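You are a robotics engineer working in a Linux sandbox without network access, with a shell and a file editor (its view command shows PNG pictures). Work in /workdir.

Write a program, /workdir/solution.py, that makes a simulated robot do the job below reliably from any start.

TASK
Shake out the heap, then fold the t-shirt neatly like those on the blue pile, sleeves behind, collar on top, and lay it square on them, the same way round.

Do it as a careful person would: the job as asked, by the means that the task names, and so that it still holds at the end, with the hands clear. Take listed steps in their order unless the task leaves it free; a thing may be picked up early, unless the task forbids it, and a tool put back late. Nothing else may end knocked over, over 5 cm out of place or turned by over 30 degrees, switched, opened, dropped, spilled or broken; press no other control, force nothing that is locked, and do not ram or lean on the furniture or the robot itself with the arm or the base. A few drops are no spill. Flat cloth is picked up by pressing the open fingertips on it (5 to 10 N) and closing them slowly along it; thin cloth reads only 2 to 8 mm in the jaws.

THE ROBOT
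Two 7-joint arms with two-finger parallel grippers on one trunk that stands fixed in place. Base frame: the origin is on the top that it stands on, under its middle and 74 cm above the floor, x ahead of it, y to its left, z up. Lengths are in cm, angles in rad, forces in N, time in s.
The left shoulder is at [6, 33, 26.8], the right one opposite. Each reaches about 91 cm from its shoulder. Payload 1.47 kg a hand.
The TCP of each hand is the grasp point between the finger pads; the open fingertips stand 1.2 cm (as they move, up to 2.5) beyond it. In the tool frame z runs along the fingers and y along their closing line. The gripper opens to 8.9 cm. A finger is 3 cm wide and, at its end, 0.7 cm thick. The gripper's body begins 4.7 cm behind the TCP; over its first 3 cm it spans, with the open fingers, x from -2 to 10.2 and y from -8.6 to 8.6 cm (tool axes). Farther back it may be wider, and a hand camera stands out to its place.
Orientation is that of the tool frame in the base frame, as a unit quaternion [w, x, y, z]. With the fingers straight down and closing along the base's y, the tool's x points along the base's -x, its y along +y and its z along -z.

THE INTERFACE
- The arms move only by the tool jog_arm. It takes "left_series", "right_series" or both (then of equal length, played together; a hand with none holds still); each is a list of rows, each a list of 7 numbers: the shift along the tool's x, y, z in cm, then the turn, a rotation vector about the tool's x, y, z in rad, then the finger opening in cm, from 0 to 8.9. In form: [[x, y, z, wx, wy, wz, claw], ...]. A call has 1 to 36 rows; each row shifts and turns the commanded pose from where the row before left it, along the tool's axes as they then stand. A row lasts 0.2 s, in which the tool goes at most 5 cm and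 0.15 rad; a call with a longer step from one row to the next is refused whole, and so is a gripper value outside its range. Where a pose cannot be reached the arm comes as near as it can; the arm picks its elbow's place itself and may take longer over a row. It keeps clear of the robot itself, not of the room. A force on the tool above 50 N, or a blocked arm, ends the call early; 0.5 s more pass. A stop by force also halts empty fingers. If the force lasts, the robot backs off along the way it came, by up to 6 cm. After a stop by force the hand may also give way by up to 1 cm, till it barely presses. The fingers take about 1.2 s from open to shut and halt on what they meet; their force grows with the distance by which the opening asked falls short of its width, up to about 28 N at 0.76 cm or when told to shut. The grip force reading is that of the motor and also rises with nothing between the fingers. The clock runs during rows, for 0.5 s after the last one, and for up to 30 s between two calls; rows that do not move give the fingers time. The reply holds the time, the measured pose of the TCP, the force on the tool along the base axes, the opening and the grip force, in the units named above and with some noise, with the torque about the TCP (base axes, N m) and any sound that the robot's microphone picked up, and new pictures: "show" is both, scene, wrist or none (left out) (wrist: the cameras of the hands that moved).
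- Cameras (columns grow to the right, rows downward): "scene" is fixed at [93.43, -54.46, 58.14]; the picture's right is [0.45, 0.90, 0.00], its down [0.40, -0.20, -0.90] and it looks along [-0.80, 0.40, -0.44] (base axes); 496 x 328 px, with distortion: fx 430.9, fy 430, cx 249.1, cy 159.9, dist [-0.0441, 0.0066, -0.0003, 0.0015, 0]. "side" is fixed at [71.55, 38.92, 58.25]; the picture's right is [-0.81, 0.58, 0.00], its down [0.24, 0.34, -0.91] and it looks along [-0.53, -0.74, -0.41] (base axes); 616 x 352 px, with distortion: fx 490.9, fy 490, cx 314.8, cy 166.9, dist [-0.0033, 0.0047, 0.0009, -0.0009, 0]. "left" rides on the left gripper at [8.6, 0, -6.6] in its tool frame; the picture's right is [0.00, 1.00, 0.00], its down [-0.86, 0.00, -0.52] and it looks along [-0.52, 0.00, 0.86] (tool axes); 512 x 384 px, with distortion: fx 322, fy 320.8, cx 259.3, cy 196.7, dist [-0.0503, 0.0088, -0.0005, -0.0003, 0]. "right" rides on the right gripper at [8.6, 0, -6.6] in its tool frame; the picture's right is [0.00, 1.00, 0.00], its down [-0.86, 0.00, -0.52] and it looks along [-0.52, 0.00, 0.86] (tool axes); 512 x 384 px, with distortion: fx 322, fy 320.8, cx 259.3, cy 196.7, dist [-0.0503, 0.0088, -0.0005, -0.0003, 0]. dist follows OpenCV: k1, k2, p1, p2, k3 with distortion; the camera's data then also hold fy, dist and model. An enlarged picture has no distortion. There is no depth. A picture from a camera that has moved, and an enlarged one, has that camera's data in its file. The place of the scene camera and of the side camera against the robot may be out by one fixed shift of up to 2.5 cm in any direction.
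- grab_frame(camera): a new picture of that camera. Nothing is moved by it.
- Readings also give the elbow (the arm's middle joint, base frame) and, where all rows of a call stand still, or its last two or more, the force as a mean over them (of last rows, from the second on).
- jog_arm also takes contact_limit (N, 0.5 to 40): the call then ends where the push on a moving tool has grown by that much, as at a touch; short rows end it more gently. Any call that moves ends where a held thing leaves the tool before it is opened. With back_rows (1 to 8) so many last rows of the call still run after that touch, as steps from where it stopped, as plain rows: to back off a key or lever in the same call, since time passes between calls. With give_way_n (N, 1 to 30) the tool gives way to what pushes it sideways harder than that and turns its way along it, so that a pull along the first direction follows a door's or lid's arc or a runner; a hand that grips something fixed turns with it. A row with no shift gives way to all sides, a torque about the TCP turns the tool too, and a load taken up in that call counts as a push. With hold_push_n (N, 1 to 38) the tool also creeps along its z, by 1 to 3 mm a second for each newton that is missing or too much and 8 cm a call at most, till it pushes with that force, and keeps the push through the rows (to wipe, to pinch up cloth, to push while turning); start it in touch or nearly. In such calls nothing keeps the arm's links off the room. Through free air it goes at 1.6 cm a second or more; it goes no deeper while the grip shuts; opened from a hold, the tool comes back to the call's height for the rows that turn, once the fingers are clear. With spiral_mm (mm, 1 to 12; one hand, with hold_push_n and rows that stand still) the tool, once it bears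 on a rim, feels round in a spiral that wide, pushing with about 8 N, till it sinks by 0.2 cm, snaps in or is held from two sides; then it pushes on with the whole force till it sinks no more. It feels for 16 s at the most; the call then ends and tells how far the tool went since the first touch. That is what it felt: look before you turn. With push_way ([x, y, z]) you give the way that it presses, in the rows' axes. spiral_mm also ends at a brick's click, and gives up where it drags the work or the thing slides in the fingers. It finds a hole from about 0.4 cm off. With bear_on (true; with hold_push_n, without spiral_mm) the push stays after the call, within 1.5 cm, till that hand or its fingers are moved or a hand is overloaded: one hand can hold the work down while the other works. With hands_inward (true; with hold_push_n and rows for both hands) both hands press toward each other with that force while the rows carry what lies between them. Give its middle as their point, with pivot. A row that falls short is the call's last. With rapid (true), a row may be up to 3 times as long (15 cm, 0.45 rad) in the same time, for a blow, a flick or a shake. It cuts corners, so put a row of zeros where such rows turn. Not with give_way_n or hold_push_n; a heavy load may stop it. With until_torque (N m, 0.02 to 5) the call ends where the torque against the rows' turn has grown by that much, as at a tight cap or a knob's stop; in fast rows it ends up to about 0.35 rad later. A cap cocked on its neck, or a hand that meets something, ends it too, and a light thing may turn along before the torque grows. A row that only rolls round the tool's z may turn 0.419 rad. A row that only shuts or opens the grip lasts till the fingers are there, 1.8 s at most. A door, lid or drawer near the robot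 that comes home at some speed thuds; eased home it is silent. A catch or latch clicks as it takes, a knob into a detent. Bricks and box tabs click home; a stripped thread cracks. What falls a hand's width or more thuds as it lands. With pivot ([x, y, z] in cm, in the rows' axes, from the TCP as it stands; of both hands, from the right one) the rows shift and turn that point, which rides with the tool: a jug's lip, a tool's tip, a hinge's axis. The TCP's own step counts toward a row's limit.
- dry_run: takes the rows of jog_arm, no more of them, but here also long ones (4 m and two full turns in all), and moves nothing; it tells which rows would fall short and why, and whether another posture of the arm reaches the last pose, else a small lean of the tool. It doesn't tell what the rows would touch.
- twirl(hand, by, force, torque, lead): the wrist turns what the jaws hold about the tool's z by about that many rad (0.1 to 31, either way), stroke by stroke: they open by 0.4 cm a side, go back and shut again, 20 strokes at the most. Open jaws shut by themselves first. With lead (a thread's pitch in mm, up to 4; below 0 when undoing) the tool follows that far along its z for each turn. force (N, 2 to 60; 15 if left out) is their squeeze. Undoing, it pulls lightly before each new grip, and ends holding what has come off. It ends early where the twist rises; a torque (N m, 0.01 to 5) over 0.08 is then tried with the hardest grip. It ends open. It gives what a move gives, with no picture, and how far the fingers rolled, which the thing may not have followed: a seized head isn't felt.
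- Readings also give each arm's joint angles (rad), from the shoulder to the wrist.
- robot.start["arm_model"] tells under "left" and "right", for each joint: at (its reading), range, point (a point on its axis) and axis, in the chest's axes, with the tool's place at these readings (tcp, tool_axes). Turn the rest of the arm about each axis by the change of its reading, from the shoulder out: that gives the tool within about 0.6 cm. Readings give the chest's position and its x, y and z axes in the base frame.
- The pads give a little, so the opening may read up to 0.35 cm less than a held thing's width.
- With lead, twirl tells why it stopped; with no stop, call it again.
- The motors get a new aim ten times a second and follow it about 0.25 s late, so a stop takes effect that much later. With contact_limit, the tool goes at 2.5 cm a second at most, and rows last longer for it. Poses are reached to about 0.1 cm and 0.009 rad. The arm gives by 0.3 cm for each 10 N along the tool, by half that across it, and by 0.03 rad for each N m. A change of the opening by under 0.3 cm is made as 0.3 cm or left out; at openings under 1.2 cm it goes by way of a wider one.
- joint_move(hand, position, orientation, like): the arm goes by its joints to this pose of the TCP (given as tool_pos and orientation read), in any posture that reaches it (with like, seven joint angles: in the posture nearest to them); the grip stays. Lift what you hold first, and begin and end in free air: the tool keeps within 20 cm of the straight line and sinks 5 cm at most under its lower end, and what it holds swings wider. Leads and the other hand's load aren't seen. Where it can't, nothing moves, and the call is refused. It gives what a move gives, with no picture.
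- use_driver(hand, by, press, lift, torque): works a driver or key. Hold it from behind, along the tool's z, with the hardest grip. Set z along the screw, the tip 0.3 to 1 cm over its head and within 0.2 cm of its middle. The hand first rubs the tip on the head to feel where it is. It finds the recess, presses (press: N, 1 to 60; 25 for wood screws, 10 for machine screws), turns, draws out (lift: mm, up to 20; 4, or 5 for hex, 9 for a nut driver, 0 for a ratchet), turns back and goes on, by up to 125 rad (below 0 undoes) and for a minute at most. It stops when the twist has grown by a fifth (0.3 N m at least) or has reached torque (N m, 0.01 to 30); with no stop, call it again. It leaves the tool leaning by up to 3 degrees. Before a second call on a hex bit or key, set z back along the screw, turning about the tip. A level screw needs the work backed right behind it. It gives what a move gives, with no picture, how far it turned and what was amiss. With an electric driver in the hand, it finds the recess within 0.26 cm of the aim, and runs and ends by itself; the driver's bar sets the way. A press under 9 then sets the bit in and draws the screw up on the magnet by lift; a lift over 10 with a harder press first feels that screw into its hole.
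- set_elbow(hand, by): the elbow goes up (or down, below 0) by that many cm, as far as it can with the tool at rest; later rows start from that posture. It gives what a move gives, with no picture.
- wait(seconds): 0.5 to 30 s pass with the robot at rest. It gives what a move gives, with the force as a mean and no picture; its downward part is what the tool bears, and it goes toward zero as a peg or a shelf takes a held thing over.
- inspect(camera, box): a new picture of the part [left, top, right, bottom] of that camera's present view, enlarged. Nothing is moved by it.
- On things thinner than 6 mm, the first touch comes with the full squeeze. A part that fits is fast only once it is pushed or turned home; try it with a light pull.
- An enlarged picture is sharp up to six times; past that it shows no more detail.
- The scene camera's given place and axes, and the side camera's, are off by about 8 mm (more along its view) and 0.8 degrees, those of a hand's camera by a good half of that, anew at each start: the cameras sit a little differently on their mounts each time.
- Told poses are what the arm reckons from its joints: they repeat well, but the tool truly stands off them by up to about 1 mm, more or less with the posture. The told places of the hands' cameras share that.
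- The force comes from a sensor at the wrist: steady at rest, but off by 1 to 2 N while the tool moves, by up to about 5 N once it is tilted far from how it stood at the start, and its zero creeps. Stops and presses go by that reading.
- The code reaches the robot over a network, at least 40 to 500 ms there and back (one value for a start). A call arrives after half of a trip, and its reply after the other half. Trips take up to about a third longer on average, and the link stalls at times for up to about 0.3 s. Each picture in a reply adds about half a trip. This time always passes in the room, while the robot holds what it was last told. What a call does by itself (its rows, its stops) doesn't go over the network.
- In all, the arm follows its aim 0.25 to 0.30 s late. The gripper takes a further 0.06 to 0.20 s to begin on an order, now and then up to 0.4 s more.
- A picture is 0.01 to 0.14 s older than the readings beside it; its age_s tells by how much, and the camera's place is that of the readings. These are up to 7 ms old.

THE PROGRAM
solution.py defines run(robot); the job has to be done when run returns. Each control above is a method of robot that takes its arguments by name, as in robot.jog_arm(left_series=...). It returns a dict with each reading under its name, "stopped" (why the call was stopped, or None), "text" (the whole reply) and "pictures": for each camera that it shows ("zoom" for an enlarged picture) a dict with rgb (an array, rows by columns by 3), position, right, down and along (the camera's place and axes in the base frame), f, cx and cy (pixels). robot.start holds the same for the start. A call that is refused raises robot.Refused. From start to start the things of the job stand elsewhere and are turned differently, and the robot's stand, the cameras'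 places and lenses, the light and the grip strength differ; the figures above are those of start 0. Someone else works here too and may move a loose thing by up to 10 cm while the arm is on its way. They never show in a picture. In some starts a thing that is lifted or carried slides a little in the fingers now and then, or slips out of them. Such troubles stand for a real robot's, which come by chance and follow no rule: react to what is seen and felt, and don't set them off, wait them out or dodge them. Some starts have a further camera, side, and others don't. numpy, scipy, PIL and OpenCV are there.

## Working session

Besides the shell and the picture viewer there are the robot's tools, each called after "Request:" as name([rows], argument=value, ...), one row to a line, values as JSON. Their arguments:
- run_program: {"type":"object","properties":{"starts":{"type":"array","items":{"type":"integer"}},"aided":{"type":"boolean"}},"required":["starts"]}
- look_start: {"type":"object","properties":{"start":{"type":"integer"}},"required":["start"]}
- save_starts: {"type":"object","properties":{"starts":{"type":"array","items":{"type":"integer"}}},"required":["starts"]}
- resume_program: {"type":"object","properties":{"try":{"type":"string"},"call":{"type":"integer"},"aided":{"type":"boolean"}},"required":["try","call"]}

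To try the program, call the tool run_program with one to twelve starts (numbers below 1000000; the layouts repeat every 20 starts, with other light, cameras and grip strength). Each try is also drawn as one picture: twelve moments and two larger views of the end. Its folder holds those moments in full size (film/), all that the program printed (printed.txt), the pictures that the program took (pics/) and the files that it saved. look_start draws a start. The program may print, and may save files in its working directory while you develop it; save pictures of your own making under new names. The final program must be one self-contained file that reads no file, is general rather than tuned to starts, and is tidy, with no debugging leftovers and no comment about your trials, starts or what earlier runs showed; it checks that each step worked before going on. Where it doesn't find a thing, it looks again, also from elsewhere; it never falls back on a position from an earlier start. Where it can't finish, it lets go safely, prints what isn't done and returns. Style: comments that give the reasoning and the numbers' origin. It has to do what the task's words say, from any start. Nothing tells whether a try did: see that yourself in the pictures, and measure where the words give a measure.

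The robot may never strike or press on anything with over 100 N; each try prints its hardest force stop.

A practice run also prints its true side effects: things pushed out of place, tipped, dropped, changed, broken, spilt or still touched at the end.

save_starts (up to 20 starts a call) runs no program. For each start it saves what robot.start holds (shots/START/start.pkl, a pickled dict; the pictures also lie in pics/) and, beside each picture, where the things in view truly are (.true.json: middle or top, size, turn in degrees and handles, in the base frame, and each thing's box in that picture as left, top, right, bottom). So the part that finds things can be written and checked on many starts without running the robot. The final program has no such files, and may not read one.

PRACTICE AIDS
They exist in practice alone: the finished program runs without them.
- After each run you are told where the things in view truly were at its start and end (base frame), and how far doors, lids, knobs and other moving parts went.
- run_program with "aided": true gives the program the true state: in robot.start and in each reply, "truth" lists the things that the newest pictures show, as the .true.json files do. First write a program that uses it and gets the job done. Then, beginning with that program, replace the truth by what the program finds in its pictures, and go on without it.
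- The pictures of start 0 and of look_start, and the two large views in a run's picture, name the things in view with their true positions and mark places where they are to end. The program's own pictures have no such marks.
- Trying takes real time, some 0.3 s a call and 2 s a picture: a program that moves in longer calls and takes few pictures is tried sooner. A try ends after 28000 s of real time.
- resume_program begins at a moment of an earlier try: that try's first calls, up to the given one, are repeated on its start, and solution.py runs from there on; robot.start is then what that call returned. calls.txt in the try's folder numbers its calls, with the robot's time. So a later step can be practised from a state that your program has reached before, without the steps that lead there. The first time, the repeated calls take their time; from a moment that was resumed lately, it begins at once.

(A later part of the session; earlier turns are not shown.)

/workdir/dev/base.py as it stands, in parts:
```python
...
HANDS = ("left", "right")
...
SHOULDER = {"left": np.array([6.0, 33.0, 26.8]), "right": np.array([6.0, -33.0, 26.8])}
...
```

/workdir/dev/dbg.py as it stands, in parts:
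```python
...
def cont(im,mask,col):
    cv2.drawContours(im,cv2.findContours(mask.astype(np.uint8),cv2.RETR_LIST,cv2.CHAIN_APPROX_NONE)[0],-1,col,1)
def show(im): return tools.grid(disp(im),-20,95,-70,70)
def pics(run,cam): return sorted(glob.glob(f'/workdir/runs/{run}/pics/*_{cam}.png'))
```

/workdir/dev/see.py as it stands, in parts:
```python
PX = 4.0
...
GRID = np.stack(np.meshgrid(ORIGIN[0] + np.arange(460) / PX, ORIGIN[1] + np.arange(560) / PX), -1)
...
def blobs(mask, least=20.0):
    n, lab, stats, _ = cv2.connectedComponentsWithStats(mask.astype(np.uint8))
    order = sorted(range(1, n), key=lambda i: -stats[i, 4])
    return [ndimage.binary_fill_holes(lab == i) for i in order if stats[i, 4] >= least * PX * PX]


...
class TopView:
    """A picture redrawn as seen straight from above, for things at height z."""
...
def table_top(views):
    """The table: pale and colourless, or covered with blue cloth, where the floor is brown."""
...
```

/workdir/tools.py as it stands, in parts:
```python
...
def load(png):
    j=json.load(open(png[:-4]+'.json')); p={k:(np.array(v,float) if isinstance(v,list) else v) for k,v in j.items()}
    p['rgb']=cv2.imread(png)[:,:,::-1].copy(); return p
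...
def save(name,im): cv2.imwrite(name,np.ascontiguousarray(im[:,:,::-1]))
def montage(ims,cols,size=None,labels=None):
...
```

View /workdir/v/o.jpg

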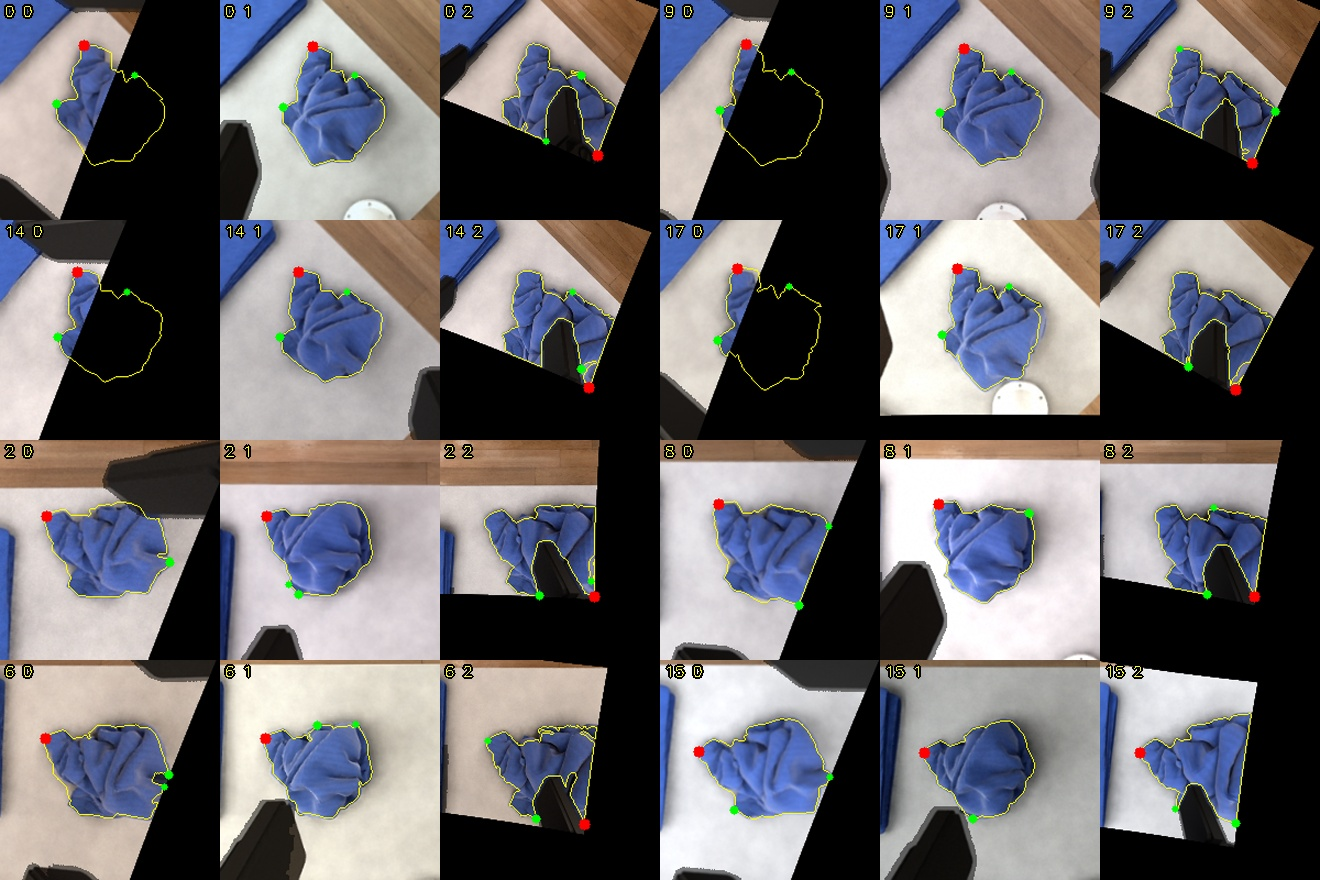

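```bash
cd /workdir; W=150 ./lg 010 1 5 15 19 | sed -E 's/ e\[[^]]*\]//g' | grep -vE "look|shaken|STOP|released|edge (l|r)"; cd dev; cat > t8.py <<'E'
for f in ('base','see','acts','dbg'): exec(open(f+'.py').read())
ims=[];labs=[]
for s in (0,1,5,15,19,12):
    L=pics(f'010_start{s}','left'); R=pics(f'010_start{s}','right'); S=pics(f'010_start{s}','scene')
    for f in (R[2],S[1],L[3]): ims.append(load(f)['rgb']); labs.append(f'{s} {f[-13:]}')
save('../v/o.jpg',montage(ims,6,(280,210),labs))
E
python3 t8.py
```

```text
== 1
29 pinched | l [36.6,-7.4,3.7] o0.23 r [36.2,-53.2,41.9] o8.89 
35 lifted | l [38.2,-10.3,89.8] o0.21 r [36.2,-53.2,41.9] o8.89 
45 tip laid | l [36.4,14.8,52.0] o0.21 r [29.2,-16.3,27.9] o8.89 
45 tip [ 26.75 -15.5 ] [-0.70434836 -0.70985448] | l [36.4,14.8,52.0] o0.21 r [29.2,-16.3,27.9] o8.89 
54 pinched | l [36.4,14.8,52.0] o0.21 r [28.0,-14.4,2.7] o0.36 
59 diag | l [34.1,12.0,56.0] o0.21 r [33.7,-56.0,55.8] o0.36 
62 stretched 76.7 | l [34.1,16.4,56.0] o0.21 r [33.6,-60.3,55.8] o0.36 stopped in row 11 (right hand): the force on the tool ch
64 top edge [ 27. -14.] 180.0 0.04 | l [34.0,16.4,56.1] o0.21 r [33.7,-60.3,55.7] o0.36 
71 top laid | l [36.6,20.7,7.2] o0.23 r [48.8,-42.9,47.3] o0.36 
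81 fit [34.73  3.01  3.45] 113.3 | l [27.0,-14.0,36.0] o8.89 r [36.3,-53.1,41.9] o8.89 
86 TROUBLE stopped in row 18 (left hand): the force on the tool passed its limit at 50 N (the readings are from after the stop); the commanded pose is
== 5
27 pinched | l [40.9,-8.0,3.8] o0.31 r [36.2,-53.2,42.0] o8.89 
33 SHORT left [ 38. -10.  90.] 0.01 [1.222,-0.056,-0.283,1.175,-0.017,0.293,0.038]  | l [38.8,-10.3,89.6] o0.20 r [36.2,-53.2,42.0] o8.89 e
33 lifted | l [38.8,-10.3,89.6] o0.20 r [36.2,-53.2,42.0] o8.89 
41 tip laid | l [36.2,14.9,52.0] o0.20 r [29.4,-16.2,27.9] o8.89 
41 tip [ 32.5  -17.25] [-0.20097323 -0.97959673] | l [36.2,14.9,52.0] o0.20 r [29.4,-16.2,27.9] o8.89 
54 pinched | l [36.2,14.9,52.0] o0.20 r [33.0,-15.6,2.7] o0.43 
58 diag | l [34.0,11.9,56.0] o0.20 r [33.7,-55.8,56.0] o0.43 
61 stretched 77.8 | l [34.0,16.9,56.1] o0.20 r [33.8,-60.9,55.8] o0.43 stopped in row 13 (left hand): the force on the tool cha
63 top edge [ 27. -16.] 180.0 0.04 | l [33.9,16.9,56.2] o0.20 r [33.7,-61.0,55.8] o0.43 
69 top laid | l [36.6,18.6,7.2] o0.20 r [49.0,-45.8,48.0] o0.43 
78 fit [45.45  0.8   0.56] 64.0 | l [27.1,-16.1,35.9] o8.89 r [36.3,-53.2,41.9] o8.89 
81 TROUBLE stopped in row 9 (left hand): the force on the tool passed its limit at 55 N (the readings are from after the stop) (hand on the other arm)
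== 15
22 pinched | l [41.8,4.8,2.7] o0.51 r [36.1,-53.2,41.9] o8.87 
30 lifted | l [38.0,-10.0,89.8] o0.44 r [36.1,-53.2,41.9] o8.87 
39 tip laid | l [36.2,15.0,52.1] o0.44 r [29.5,-16.3,27.7] o8.87 
39 tip [ 27.5  -10.75] [-0.43622329 -0.89983845] | l [36.2,15.0,52.1] o0.44 r [29.5,-16.3,27.7] o8.87 
46 pinched | l [36.2,15.0,52.1] o0.44 r [28.3,-9.2,2.7] o0.44 
51 diag | l [34.0,11.9,56.1] o0.44 r [34.1,-56.0,55.8] o0.41 
53 stretched 75.8 | l [34.1,15.9,56.1] o0.44 r [34.2,-59.9,55.8] o0.44 stopped in row 10 (left hand): the force on the tool ch
56 top edge [ 27. -15.] 180.0 0.04 | l [33.9,15.9,56.2] o0.48 r [34.2,-59.9,55.7] o0.41 
62 top laid | l [36.7,19.7,7.4] o0.48 r [48.8,-42.8,46.9] o0.41 
72 fit [38.31 -7.19  3.51] 13.1 | l [27.2,-15.0,36.0] o8.87 r [36.3,-53.2,41.9] o8.87 
77 SHORT right [ 45.1 -20.7   2.9] 0.02 [0.04,0.19,0.258,2.463,-0.099,0.48,1.583] ,1.0]] | l [33.7,6.9,2.8] o4.56 r [45.6,-20.3,3.7] o4.49 
85 pinched | l [33.7,6.8,2.8] o0.48 r [45.4,-20.3,4.1] o0.71 
89 shoulders | l [37.4,2.8,69.8] o0.41 r [37.9,-27.0,69.9] o0.68 
92 cross fold [25. -5.] 175.0 0.8562454559525224 | l [37.4,2.8,69.8] o0.41 r [37.8,-27.0,69.8] o0.68 
98 hem down | l [62.7,6.8,31.7] o0.41 r [60.1,-23.1,31.7] o0.65 
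103 crossed | l [27.6,9.8,3.5] o0.41 r [25.0,-20.0,3.7] o0.65 
111 uv [[-38.0,42.3],[-21.5,52.3],[12.0,47.4],[-25.8,62.1]] hem 52.3 fold 45.0 | l [37.0,-6.2,41.8] o8.87 r [36.3,-53.0,42.0] o8.87 e[-13,
114 TROUBLE stopped in row 10 (left hand): the arm was blocked (hand on the other arm); the commanded pose is now the measured one | l [44.9,-11.4,20.
== 19
20 pinched | l [41.1,5.3,2.7] o0.53 r [36.2,-53.1,42.0] o8.88 
28 lifted | l [38.0,-10.3,89.7] o0.48 r [36.2,-53.1,42.0] o8.88 
37 tip laid | l [36.4,14.9,52.0] o0.39 r [29.6,-16.2,27.9] o8.88 
37 tip [ 25.25 -13.  ] [-0.26085442 -0.96537815] | l [36.4,14.9,52.0] o0.39 r [29.6,-16.2,27.9] o8.88 
49 pinched | l [36.4,14.9,52.0] o0.39 r [25.6,-11.5,2.6] o0.45 
53 diag | l [34.0,12.0,56.0] o0.39 r [33.8,-55.8,56.0] o0.45 
56 stretched 77.8 | l [34.0,17.0,55.9] o0.45 r [33.8,-60.8,56.0] o0.45 stopped in row 13 (left hand): the force on the tool ch
59 top edge [ 27. -15.] 180.0 0.04 | l [33.8,17.0,56.0] o0.45 r [33.6,-60.8,56.1] o0.45 
64 top laid | l [36.6,19.7,7.4] o0.45 r [49.1,-44.7,48.0] o0.36 
74 fit [30.02 -8.89  3.26] 21.3 | l [27.2,-14.8,35.8] o8.88 r [36.2,-53.2,41.9] o8.88 
87 pinched | l [32.3,10.4,2.8] o0.39 r [35.6,-27.3,2.9] o0.31 
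91 shoulders | l [39.2,7.4,69.7] o0.36 r [38.7,-31.2,69.8] o0.28 
94 cross fold [24. -2.] 180.0 1.8468476055877838 | l [39.2,7.5,69.7] o0.36 r [38.7,-31.1,69.8] o0.28 
101 hem down | l [61.0,17.0,30.7] o0.31 r [61.0,-21.1,30.7] o0.28 
107 TROUBLE stopped in row 7 (left hand): the force on the tool passed its limit at 100 N (the readings are from after the stop); the commanded pose i
```

View /workdir/v/o.jpg

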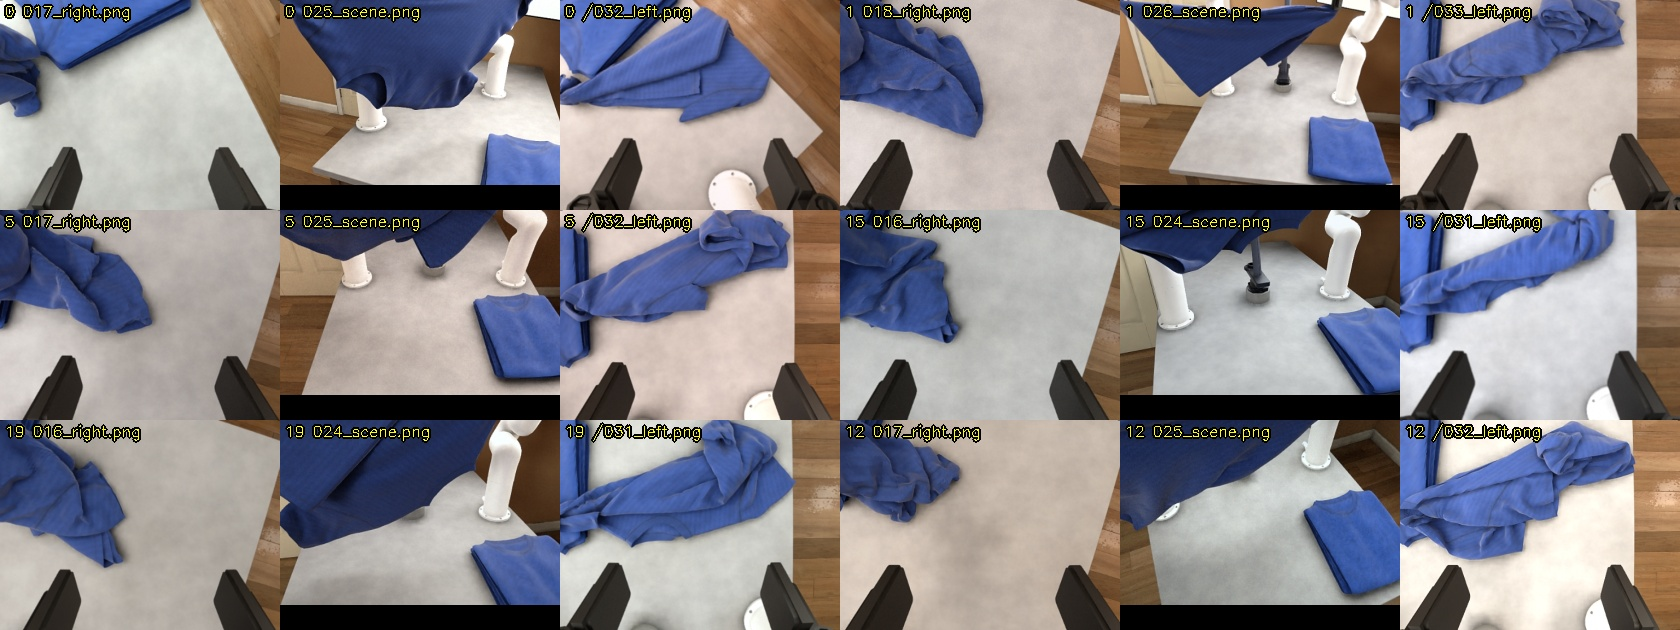

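```bash
cd /workdir/dev; grep -h "look" ../runs/010_start19/log.txt ../runs/010_start15/log.txt | cut -c1-220; cat > t8.py <<'E'
for f in ('base','see','acts','dbg'): exec(open(f+'.py').read())
ims=[];labs=[]
for s in (19,15):
    for f in sorted(glob.glob(f'/workdir/runs/010_start{s}/pics/*.png')):
        if int(f.split('/')[-1][:3])>=20: ims.append(load(f)['rgb']); labs.append(f'{s} {f[-13:]}')
save('../v/o.jpg',montage(ims[:12],4,(420,315),labs))
E
python3 t8.py
```

```text
[t 9.2 w 10] look left {'own_corners': [[45.7, -7.3, 0.5], [35.6, -11.2, 0.2], [43.1, 4.5, 1.2], [43.9, -14.4, 0.1]], 'neck': [25.1, -7.1, 0.4], 'lies_open': 0.12, 'top_z': 14.5} | l [42.6, 8.4, 51.9] o8.88 f[-0.6, -1.4,
[t 9.2 w 12] look right {'own_corners': [[45.7, -7.3, 0.5], [35.6, -11.2, 0.2], [43.1, 4.5, 1.2], [43.9, -14.4, 0.1]], 'neck': [25.1, -7.1, 0.4], 'lies_open': 0.12, 'top_z': 14.5} | l [42.6, 8.4, 51.9] o8.88 f[-0.6, -1.4
[t 12.8 w 16] look left {'own_corners': [[45.7, -7.3, 0.5], [35.6, -11.2, 0.2], [43.1, 4.5, 1.2], [43.9, -14.4, 0.1]], 'neck': [25.1, -7.1, 0.4], 'lies_open': 0.12, 'top_z': 14.5} | l [37.2, 6.9, 21.9] o8.88 f[0.0, -0.8,
[t 37.7 w 284] look right {'own_corners': [[25.7, -12.1, 0.2], [33.9, 1.6, 4.0], [36.0, 15.0, 49.2], [33.3, -8.4, 0.3]], 'neck': [30.5, 18.1, 18.7], 'lies_open': 0.15, 'top_z': 51.1} | l [36.4, 14.9, 52.0] o0.39 f[-0.2, 
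[t 74.8 w 628] look left {'own_corners': [[50.3, -22.6, 4.9], [49.3, -26.4, 0.1], [35.3, 20.3, 7.4], [40.8, -38.8, 0.1]], 'neck': [27.5, -4.9, 0.3], 'lies_open': 0.32, 'top_z': 8.0} | l [27.2, -14.8, 35.8] o8.88 f[-0.9, 
[t 94.1 w 767] look scene {'own_corners': [[42.5, -24.8, 11.7], [33.5, 8.0, 25.1], [38.6, 13.8, 58.1], [42.2, -37.8, 59.4]], 'neck': [41.2, -17.2, 48.1], 'lies_open': 0.15, 'top_z': 68.9} | l [39.2, 7.5, 69.7] o0.36 f[-0
[t 101.3 w 831] look right {'own_corners': [[31.2, -16.0, 0.2], [42.6, 19.4, 4.5], [58.1, 24.6, 19.0], [60.0, -27.8, 19.7]], 'neck': [59.5, -7.3, 8.6], 'lies_open': 0.38, 'top_z': 29.3} | l [61.0, 17.0, 30.7] o0.31 f[-0.
[t 104.8 w 868] look right {'own_corners': [[31.2, -16.0, 0.2], [42.8, 19.3, 4.4], [45.0, 22.9, 4.0], [35.4, -26.4, 4.2]], 'neck': [52.9, -7.8, 0.6], 'lies_open': 0.36, 'top_z': 13.8} | l [38.9, 17.2, 15.1] o0.31 f[0.0, 
[t 9.2 w 11] look left {'own_corners': [[47.8, -6.6, 0.4], [38.3, -12.0, 0.2], [43.3, 4.6, 1.2], [47.1, -13.9, 0.1]], 'neck': [27.3, -9.6, 0.4], 'lies_open': 0.12, 'top_z': 14.4} | l [42.6, 8.3, 51.9] o8.87 f[0.3, -0.3, 
[t 9.2 w 12] look right {'own_corners': [[47.8, -6.6, 0.4], [38.3, -12.0, 0.2], [43.3, 4.6, 1.2], [47.1, -13.9, 0.1]], 'neck': [27.3, -9.6, 0.4], 'lies_open': 0.12, 'top_z': 14.4} | l [42.6, 8.3, 51.9] o8.87 f[0.3, -0.3,
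[t 13.5 w 17] look left {'own_corners': [[47.8, -6.6, 0.4], [38.3, -12.0, 0.2], [43.3, 4.6, 1.2], [47.1, -13.9, 0.1]], 'neck': [27.3, -9.6, 0.4], 'lies_open': 0.12, 'top_z': 14.4} | l [38.1, 7.0, 21.9] o8.87 f[0.1, -0.3,
[t 39.1 w 293] look right {'own_corners': [[30.6, -10.7, 0.9], [36.8, 4.9, 2.8], [36.0, 15.1, 50.2], [29.4, -6.3, 1.8]], 'neck': [30.8, 20.8, 19.2], 'lies_open': 0.15, 'top_z': 51.7} | l [36.2, 15.0, 52.1] o0.44 f[0.0, -
[t 72.1 w 654] look left {'own_corners': [[62.9, -13.7, 2.4], [48.2, -27.0, 0.2], [36.0, 19.7, 7.4], [52.9, -32.5, 0.5]], 'neck': [37.2, -5.7, 0.2], 'lies_open': 0.23, 'top_z': 8.2} | l [27.2, -15.0, 36.0] o8.87 f[-0.1, 
[t 92.4 w 856] look scene {'own_corners': [[44.6, -33.5, 39.2], [38.6, -26.7, 49.6], [44.7, 10.6, 48.9], [32.8, -31.2, 55.5]], 'neck': [36.1, -6.7, 60.5], 'lies_open': 0.15, 'top_z': 69.7} | l [37.4, 2.8, 69.8] o0.41 f[-
[t 98.6 w 906] look right {'own_corners': [[59.7, -33.9, 0.2], [59.1, -22.9, 10.6], [67.3, 13.0, 9.8], [52.0, -26.1, 18.3]], 'neck': [59.5, -2.5, 22.0], 'lies_open': 0.14, 'top_z': 31.6} | l [62.7, 6.8, 31.7] o0.41 f[-0.
[t 101.5 w 930] look right {'own_corners': [[57.3, -33.8, 0.2], [44.0, -21.9, 0.2], [57.5, 13.1, 3.5], [31.4, -25.2, 0.7]], 'neck': [36.3, -0.4, 5.4], 'lies_open': 0.24, 'top_z': 14.9} | l [39.5, 8.9, 15.0] o0.41 f[0.2, 
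[t 103.8 w 951] look right {'own_corners': [[48.8, -38.4, 0.3], [40.5, -21.5, 0.2], [48.6, 10.7, 3.0], [29.6, -25.0, 0.1]], 'neck': [31.1, 0.5, 0.2], 'lies_open': 0.28, 'top_z': 6.7} | l [27.6, 9.8, 3.5] o0.41 f[0.2, 0.0
[t 111.1 w 978] look left {'own_corners': [[49.3, -39.1, 0.2], [40.8, -21.8, 0.2], [48.6, 11.1, 2.9], [30.6, -25.3, 0.1]], 'neck': [31.0, 0.6, 0.2], 'lies_open': 0.28, 'top_z': 6.5} | l [37.0, -6.2, 41.8] o8.87 f[0.1, -0
```

View /workdir/v/o.jpg

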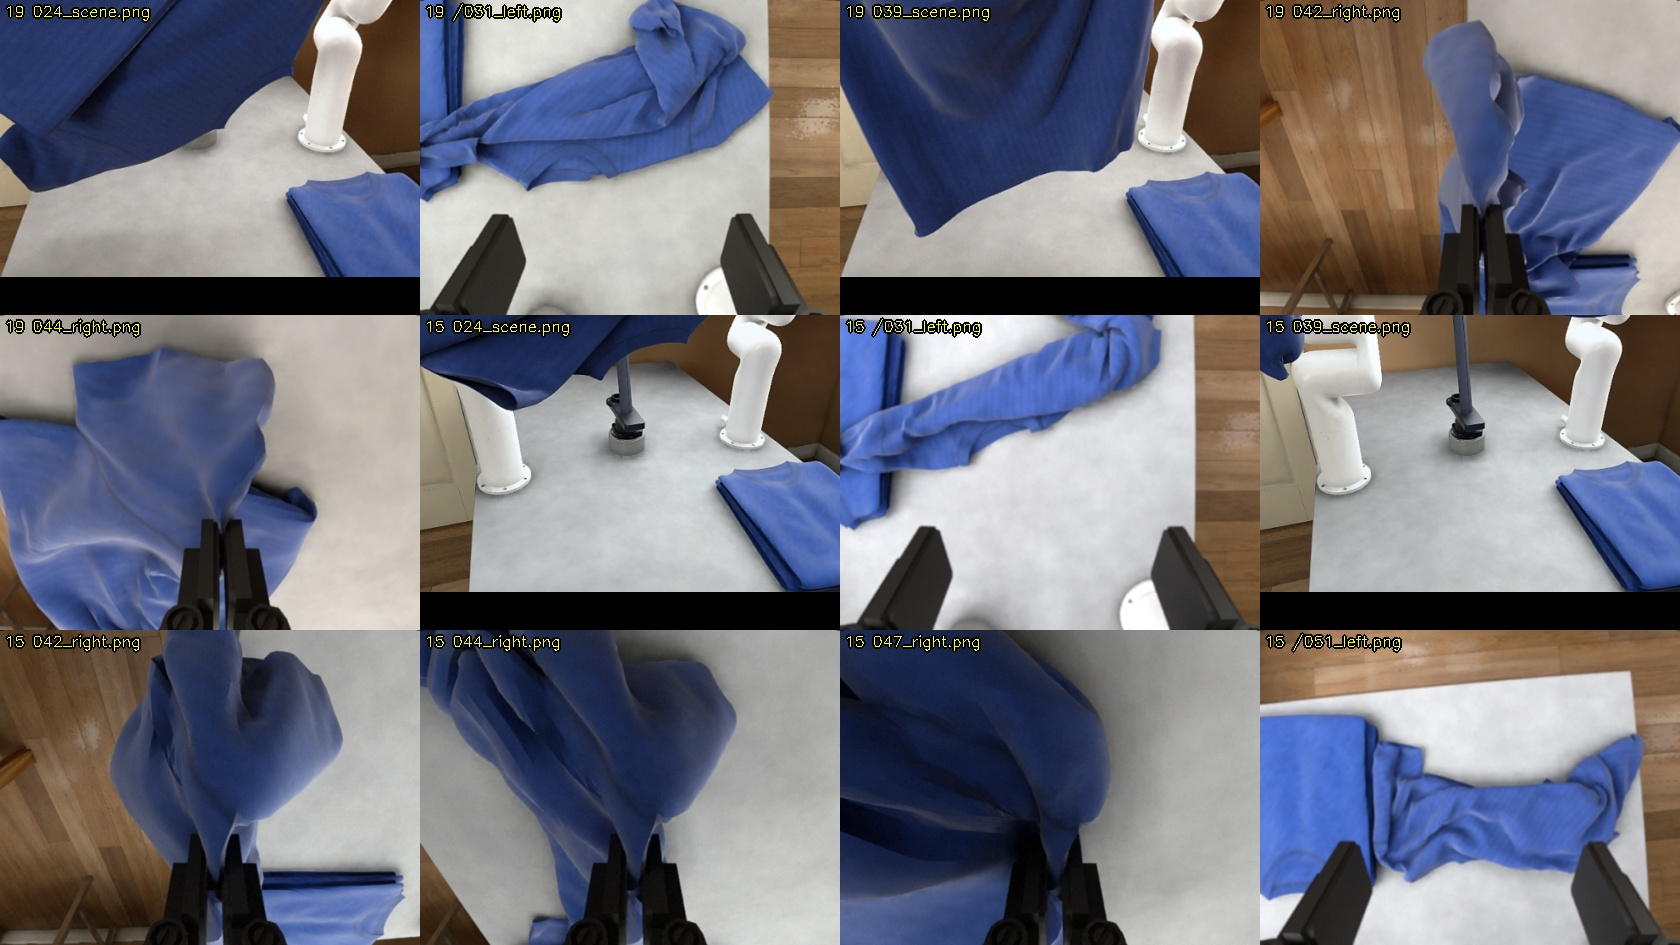

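```bash
cd /workdir/dev; cat e4.py | sed -n '45,92p' | cut -c1-200; cat > t8.py <<'E'
for f in ('base','see','acts','dbg'): exec(open(f+'.py').read())
ims=[];labs=[]
for r in ('005_start0','005_start1','005_start2','005_start5','005_start12'):
    fs=[f for f in sorted(glob.glob(f'/workdir/runs/{r}/pics/*.png')) if int(f.split('/')[-1][:3])>=17]
    print(r,[f.split('/')[-1] for f in fs])
    fs=(fs+[fs[-1]]*6)[:6] if fs else []
    for f in fs: ims.append(load(f)['rgb']); labs.append(f'{r[9:]} {f[-13:]}')
save('../v/o.jpg',montage(ims,6,(280,210),labs))
E
python3 t8.py
```

```text
    pic, oc = look("left")
    v = TopView(pic, 1.0)
    m = max(blobs(v.blue & ~grown(pile, 1.5)), key=lambda m: (m & (np.linalg.norm(GRID - P - 15 * way, axis=-1) < 15)).sum())
    e = outline(m)
    tip = e[np.argmax(np.linalg.norm(e - b.pos("right")[:2], axis=1) - 100 * (np.linalg.norm(e - P, axis=1) > 20))]
    d = unit(tip - GRID[m & (np.linalg.norm(GRID - tip, axis=-1) < 6)].mean(0))
    b.log("tip", tip, d)
    b.pinch({"left": (tip - 1.5 * d, easy_yaw("left", tip, angle(d)), 0.0)})
    y0 = -8.0
    b.go({"left": b.at("left", lift3(tip, 30))}, {**b.both([32, y0], 58, hang - 6)}); b.log("diag")
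    span = b.stretch(hang + 6)
    b.shake(HANDS, np.array([8, 0, -6.0]))
    b.snap("scene")
    x0 = 20 if turned else 24
    b.go(b.both([x0, y0], 51, span - 1), {**b.both([x0 + 28, y0], 26, span - 1), "v": 3.5}, {**b.both([x0 + 30, y0], 16, 45), "v": 3.5}); b.log("flap laid")
    b.release(["left"])
    b.go({"left": b.over("left", [x0 + 6, y0 + 8], 48)})
    pic, oc = look("left")
    s1 = 2 + np.argmin(np.linalg.norm(oc[2:] - b.pos("right"), axis=1))
    tip = oc[5 - s1, :2]
    m = blobs(TopView(pic, 1.0).blue & ~grown(pile, 1.5))[0]
    d = unit(tip - GRID[m & (np.linalg.norm(GRID - tip, axis=-1) < 6)].mean(0))
    b.pinch({"left": (tip - 1.2 * d, easy_yaw("left", tip, angle(d)), 0.0)})
    y0 = -2.0 if turned else -13.0
    b.go({"left": b.at("left", lift3(tip, 25)), "right": b.at("right", b.pos("right") + 15 * UP)}, {**b.both([34, y0], 64, 62)}); b.log("sleeves")
    span = b.stretch(76)
    b.shake(HANDS, np.array([8, 0, -6.0]))
    b.snap("scene")
    x0 = 25 if turned else 27
    b.go(b.both([x0 - 3, y0], 58, span - 1), {**b.both([x0 + 30, y0], 28, span - 1), "v": 3.5}, {**b.both([x0 + 28, y0], 14, 45), "v": 3.5}); b.log("hem laid")
    b.release(HANDS)
    b.go({"left": b.over("left", [x0 + 8, y0], 58), "right": b.aside("right")})
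    pic, oc = look("left")
    hem = oc[:2, :2][np.argsort(-oc[:2, 1])]
    along = unit(hem[0] - hem[1]); up = np.array([along[1], -along[0]])
    b.pinch({h: (hem[i] + 1.2 * up - SIDE[h] * 1.5 * along, easy_yaw(h, hem[i], angle(up)), 0.0) for i, h in enumerate(HANDS)})
    b.go(b.both([36, y0], 30, 40), b.both([38, y0], 70, 38)); b.log("hem held")
    span = b.stretch(54)
    b.shake(HANDS, np.array([8, 0, -6.0]))
    b.snap("scene")
    if sid % 2:
        b.go(b.both([14, y0 + 3], 64, span - 1), {**b.both([48, y0 + 3], 32, span - 1), "v": 3.5}, {**b.both([76, y0 + 3], 9, span - 1), "v": 3.5}); b.log("laid away")
    else:
        b.go(b.both([62, y0 + 3], 62, span - 1), {**b.both([30, y0 + 3], 33, span - 1), "v": 3.5}, {**b.both([56, y0 + 3], 4, span - 1), "v": 3.5}); b.log("laid near")
    b.release(HANDS)
    b.go({"left": b.over("left", [45, y0], 62), "right": b.aside("right")})
    pic, oc = look("left")
    robot.inspect(camera="left", box=[128, 96, 384, 288])
005_start0 ['018_left.png', '026_scene.png', '031_left.png', '040_scene.png', '046_left.png', '054_scene.png', '059_left.png', '060_zoom.png']
005_start1 ['021_left.png', '025_left.png', '033_scene.png', '038_left.png', '047_scene.png', '052_left.png', '060_scene.png', '067_left.png', '068_zoom.png']
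005_start2 ['021_left.png', '025_left.png', '033_scene.png', '038_left.png', '047_scene.png', '052_left.png', '061_scene.png', '066_left.png', '067_zoom.png']
005_start5 ['018_left.png', '027_scene.png', '032_left.png', '041_scene.png', '047_left.png', '055_scene.png', '060_left.png', '061_zoom.png']
005_start12 ['018_left.png', '027_scene.png', '032_left.png', '040_scene.png', '045_left.png', '054_scene.png', '060_left.png', '061_zoom.png']
```

View /workdir/v/o.jpg

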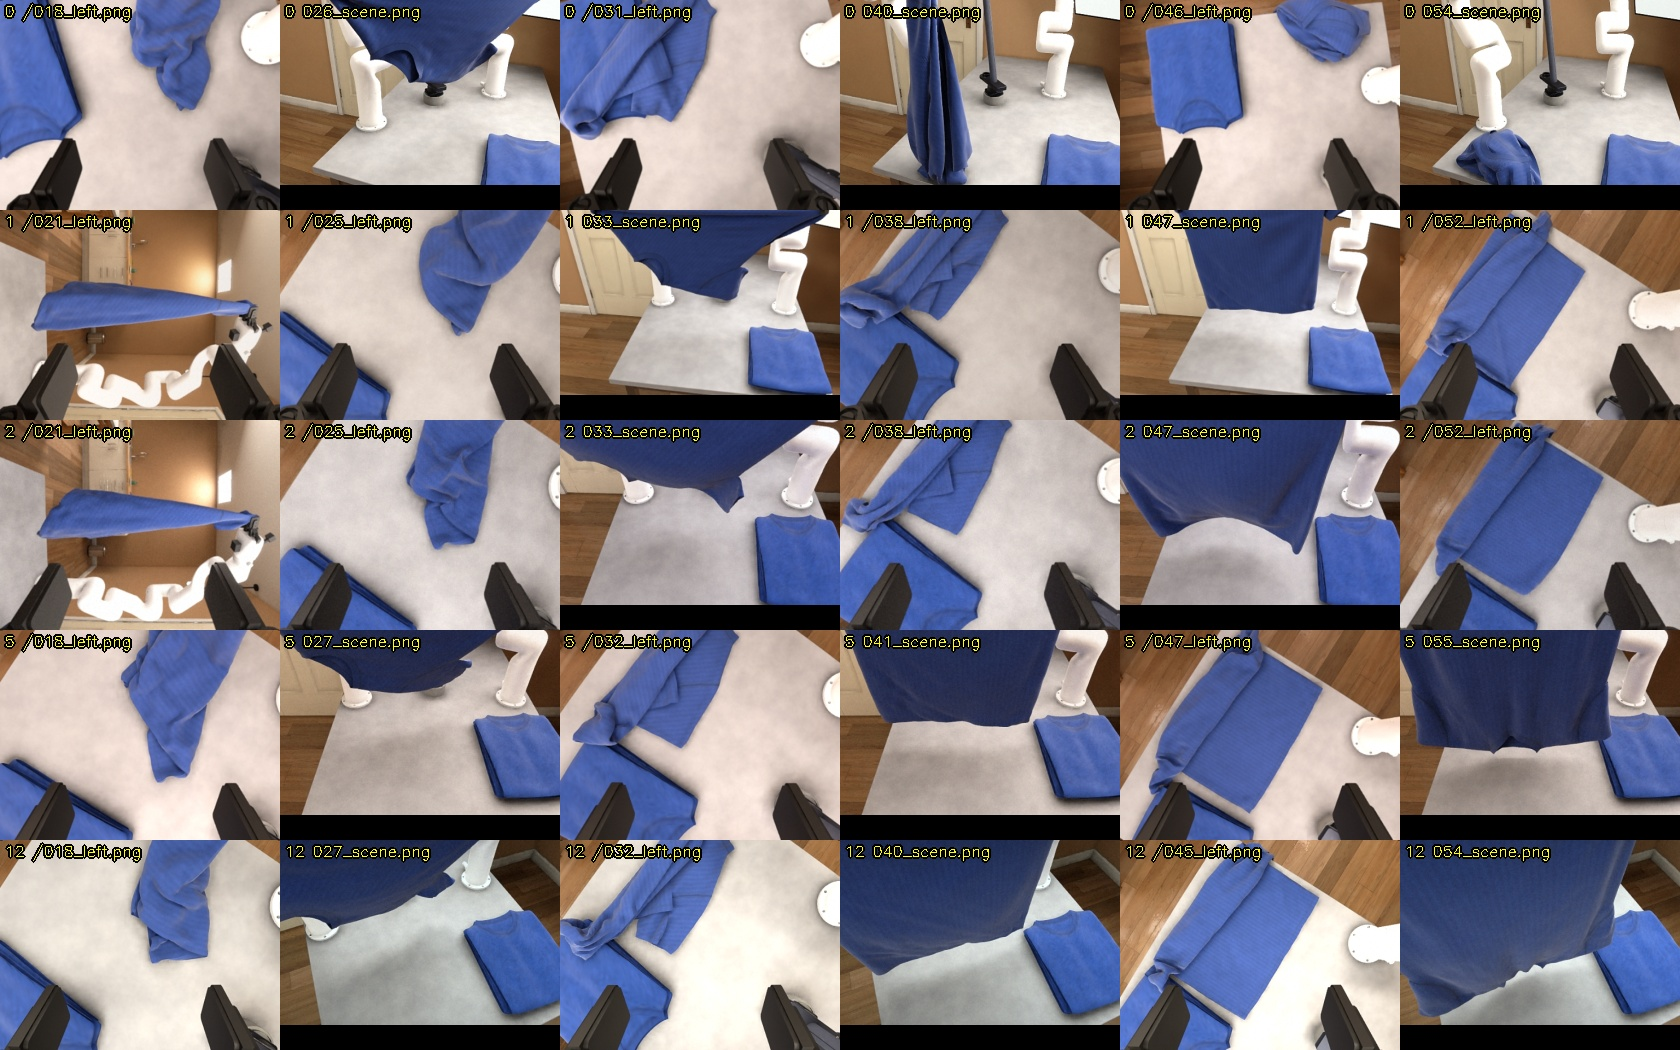

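```bash
cd /workdir/dev; cat > t8.py <<'E'
for f in ('base','see','acts','dbg'): exec(open(f+'.py').read())
fs=['005_start5/pics/055_scene','005_start5/pics/060_left','005_start12/pics/060_left','005_start5/pics/047_left','005_start1/pics/067_left','005_start2/pics/066_left']
save('../v/o.jpg',montage([load(f'/workdir/runs/{f}.png')['rgb'] for f in fs],3,(512,384),fs))
E
python3 t8.py; tail -n 4 ../runs/005_start5/log.txt ../runs/005_start12/log.txt | cut -c1-260
```

```text
==> ../runs/005_start5/log.txt <==
[t 120.7 w 809] shaken | l [37.8, 11.5, 69.9] o0.27 f[-0.1, -2.5, -0.8] r [37.6, -37.2, 69.8] o0.39 f[-0.1, 3.6, -0.1] 
[t 128.0 w 863] laid away | l [76.0, 13.8, 9.0] o0.27 f[0.3, -3.0, 0.1] r [76.0, -34.1, 9.0] o0.35 f[0.4, 3.3, 0.8] 
[t 130.3 w 878] released | l [76.0, 14.0, 18.7] o3.98 f[0.4, 0.1, -0.1] r [75.9, -34.3, 18.8] o4.02 f[0.2, 0.2, 0.5] 
[t 133.5 w 888] look left {'own_corners': [[70.5, 6.8, -18.2], [69.3, -36.9, -17.0], [27.5, -37.9, 1.6], [28.2, 9.6, 0.8]], 'neck': [21.0, -12.4, 0.2], 'lies_open': 0.66} | l [42.2, -9.7, 51.8] o8.89 f[-0.3, 0.2, -0.2] r [34.0, -37.6, 48.9] o8.89 f[0.2, 0.1, 0

==> ../runs/005_start12/log.txt <==
[t 100.9 w 715] shaken | l [38.0, 10.6, 69.7] o0.32 f[0.0, -3.3, -0.8] r [38.2, -36.9, 69.9] o0.36 f[-1.1, 4.8, -2.3] 
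[t 108.0 w 759] laid near | l [56.3, 13.1, 4.3] o0.32 f[-0.5, -3.3, 2.2] r [56.2, -33.4, 4.0] o0.36 f[-0.2, 3.3, 1.0] 
[t 110.1 w 776] released | l [56.2, 13.3, 13.9] o4.04 f[-0.1, -0.3, -0.5] r [56.0, -33.6, 13.8] o3.96 f[-0.2, 0.2, -0.3] 
[t 113.8 w 780] look left {'own_corners': [[55.2, 13.5, 1.1], [54.9, -32.3, 2.3], [60.9, -35.8, 0.1], [63.4, 13.1, 1.8]], 'neck': [59.3, -9.0, 0.2], 'lies_open': 0.44} | l [42.5, -9.9, 51.9] o8.88 f[0.0, -0.2, 0.0] r [34.2, -37.4, 49.0] o8.88 f[-0.2, 1.6, -0.5
```

View /workdir/v/o.jpg

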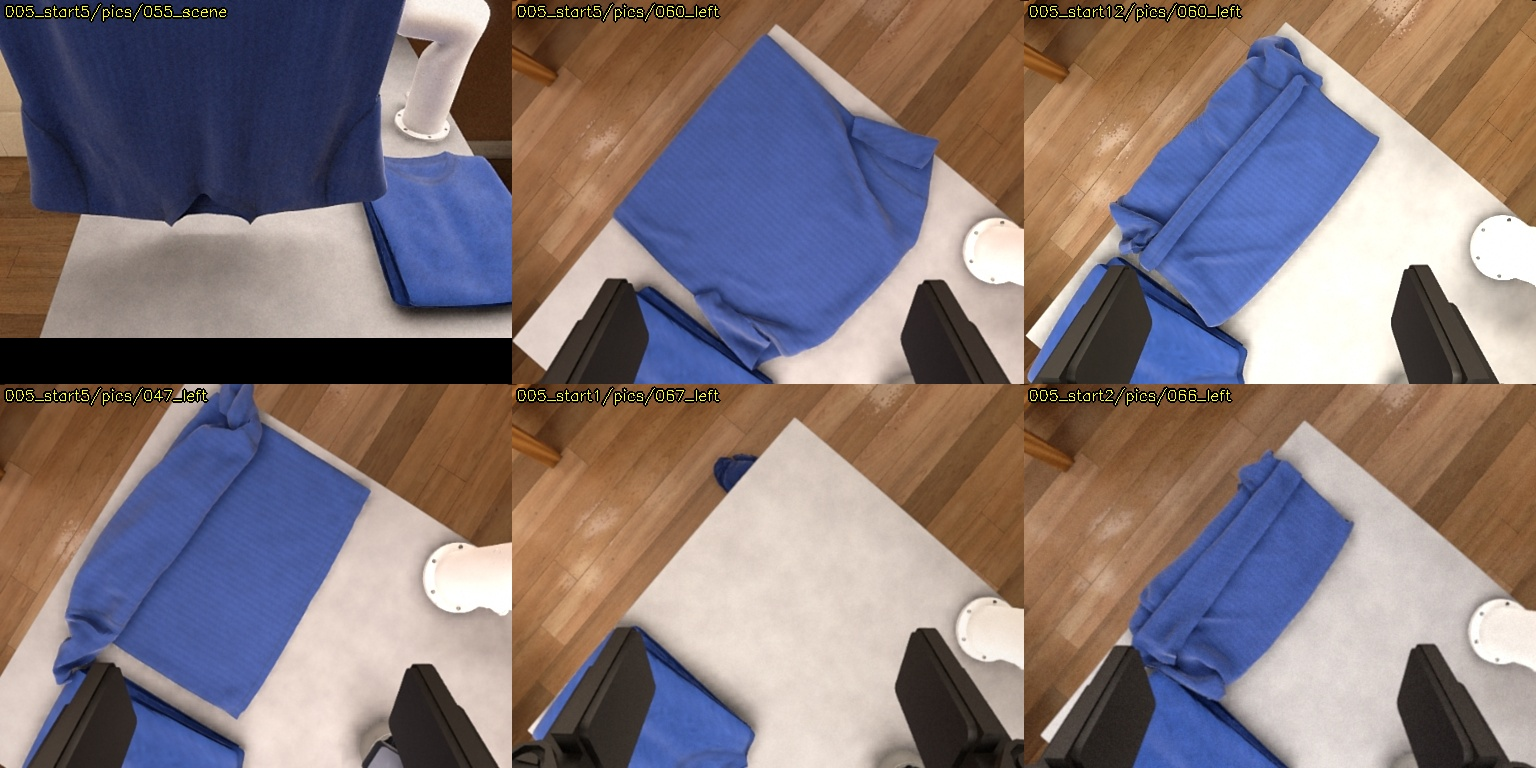

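```bash
cd /workdir/dev; cat > maps.py <<'E'
for f in ('base','see','acts','dbg'): exec(open('/workdir/dev/'+f+'.py').read())
def world(sid):
    V=[TopView(load(pics(f'004_start{sid}',c)[1]),1.5) for c in HANDS]
    table=table_top(V); pile,heap=blobs(V[0].blue|V[1].blue,100)[:2]
    return table,pile,heap
def base_img(table,pile):
    im=np.zeros(GRID.shape[:2]+(3,),np.uint8); im[:]=(90,60,40); im[table]=190; im[pile]=(50,70,170)
    for c,r in (((0,0),5.5),((6,33),6.5),((6,-33),6.5)): cv2.circle(im,px(c),int(r*PX),(255,255,255),-1)
    for h in HANDS:
        for r in (21,70): cv2.circle(im,px(SHOULDER[h]),int(r*PX),(255,0,0) if h=='right' else (0,120,0),1)
    return im
if __name__=='__main__':
    ims=[]
    S=(0,9,14,17,4,1,2,8)
    for s in S:
        t,p,h=world(s); im=base_img(t,p); cont(im,h,(0,0,0)); ims.append(show(im))
    save('../v/o.jpg',montage(ims,4,(420,345),S))
E
python3 maps.py
```

```text
(no output)
```

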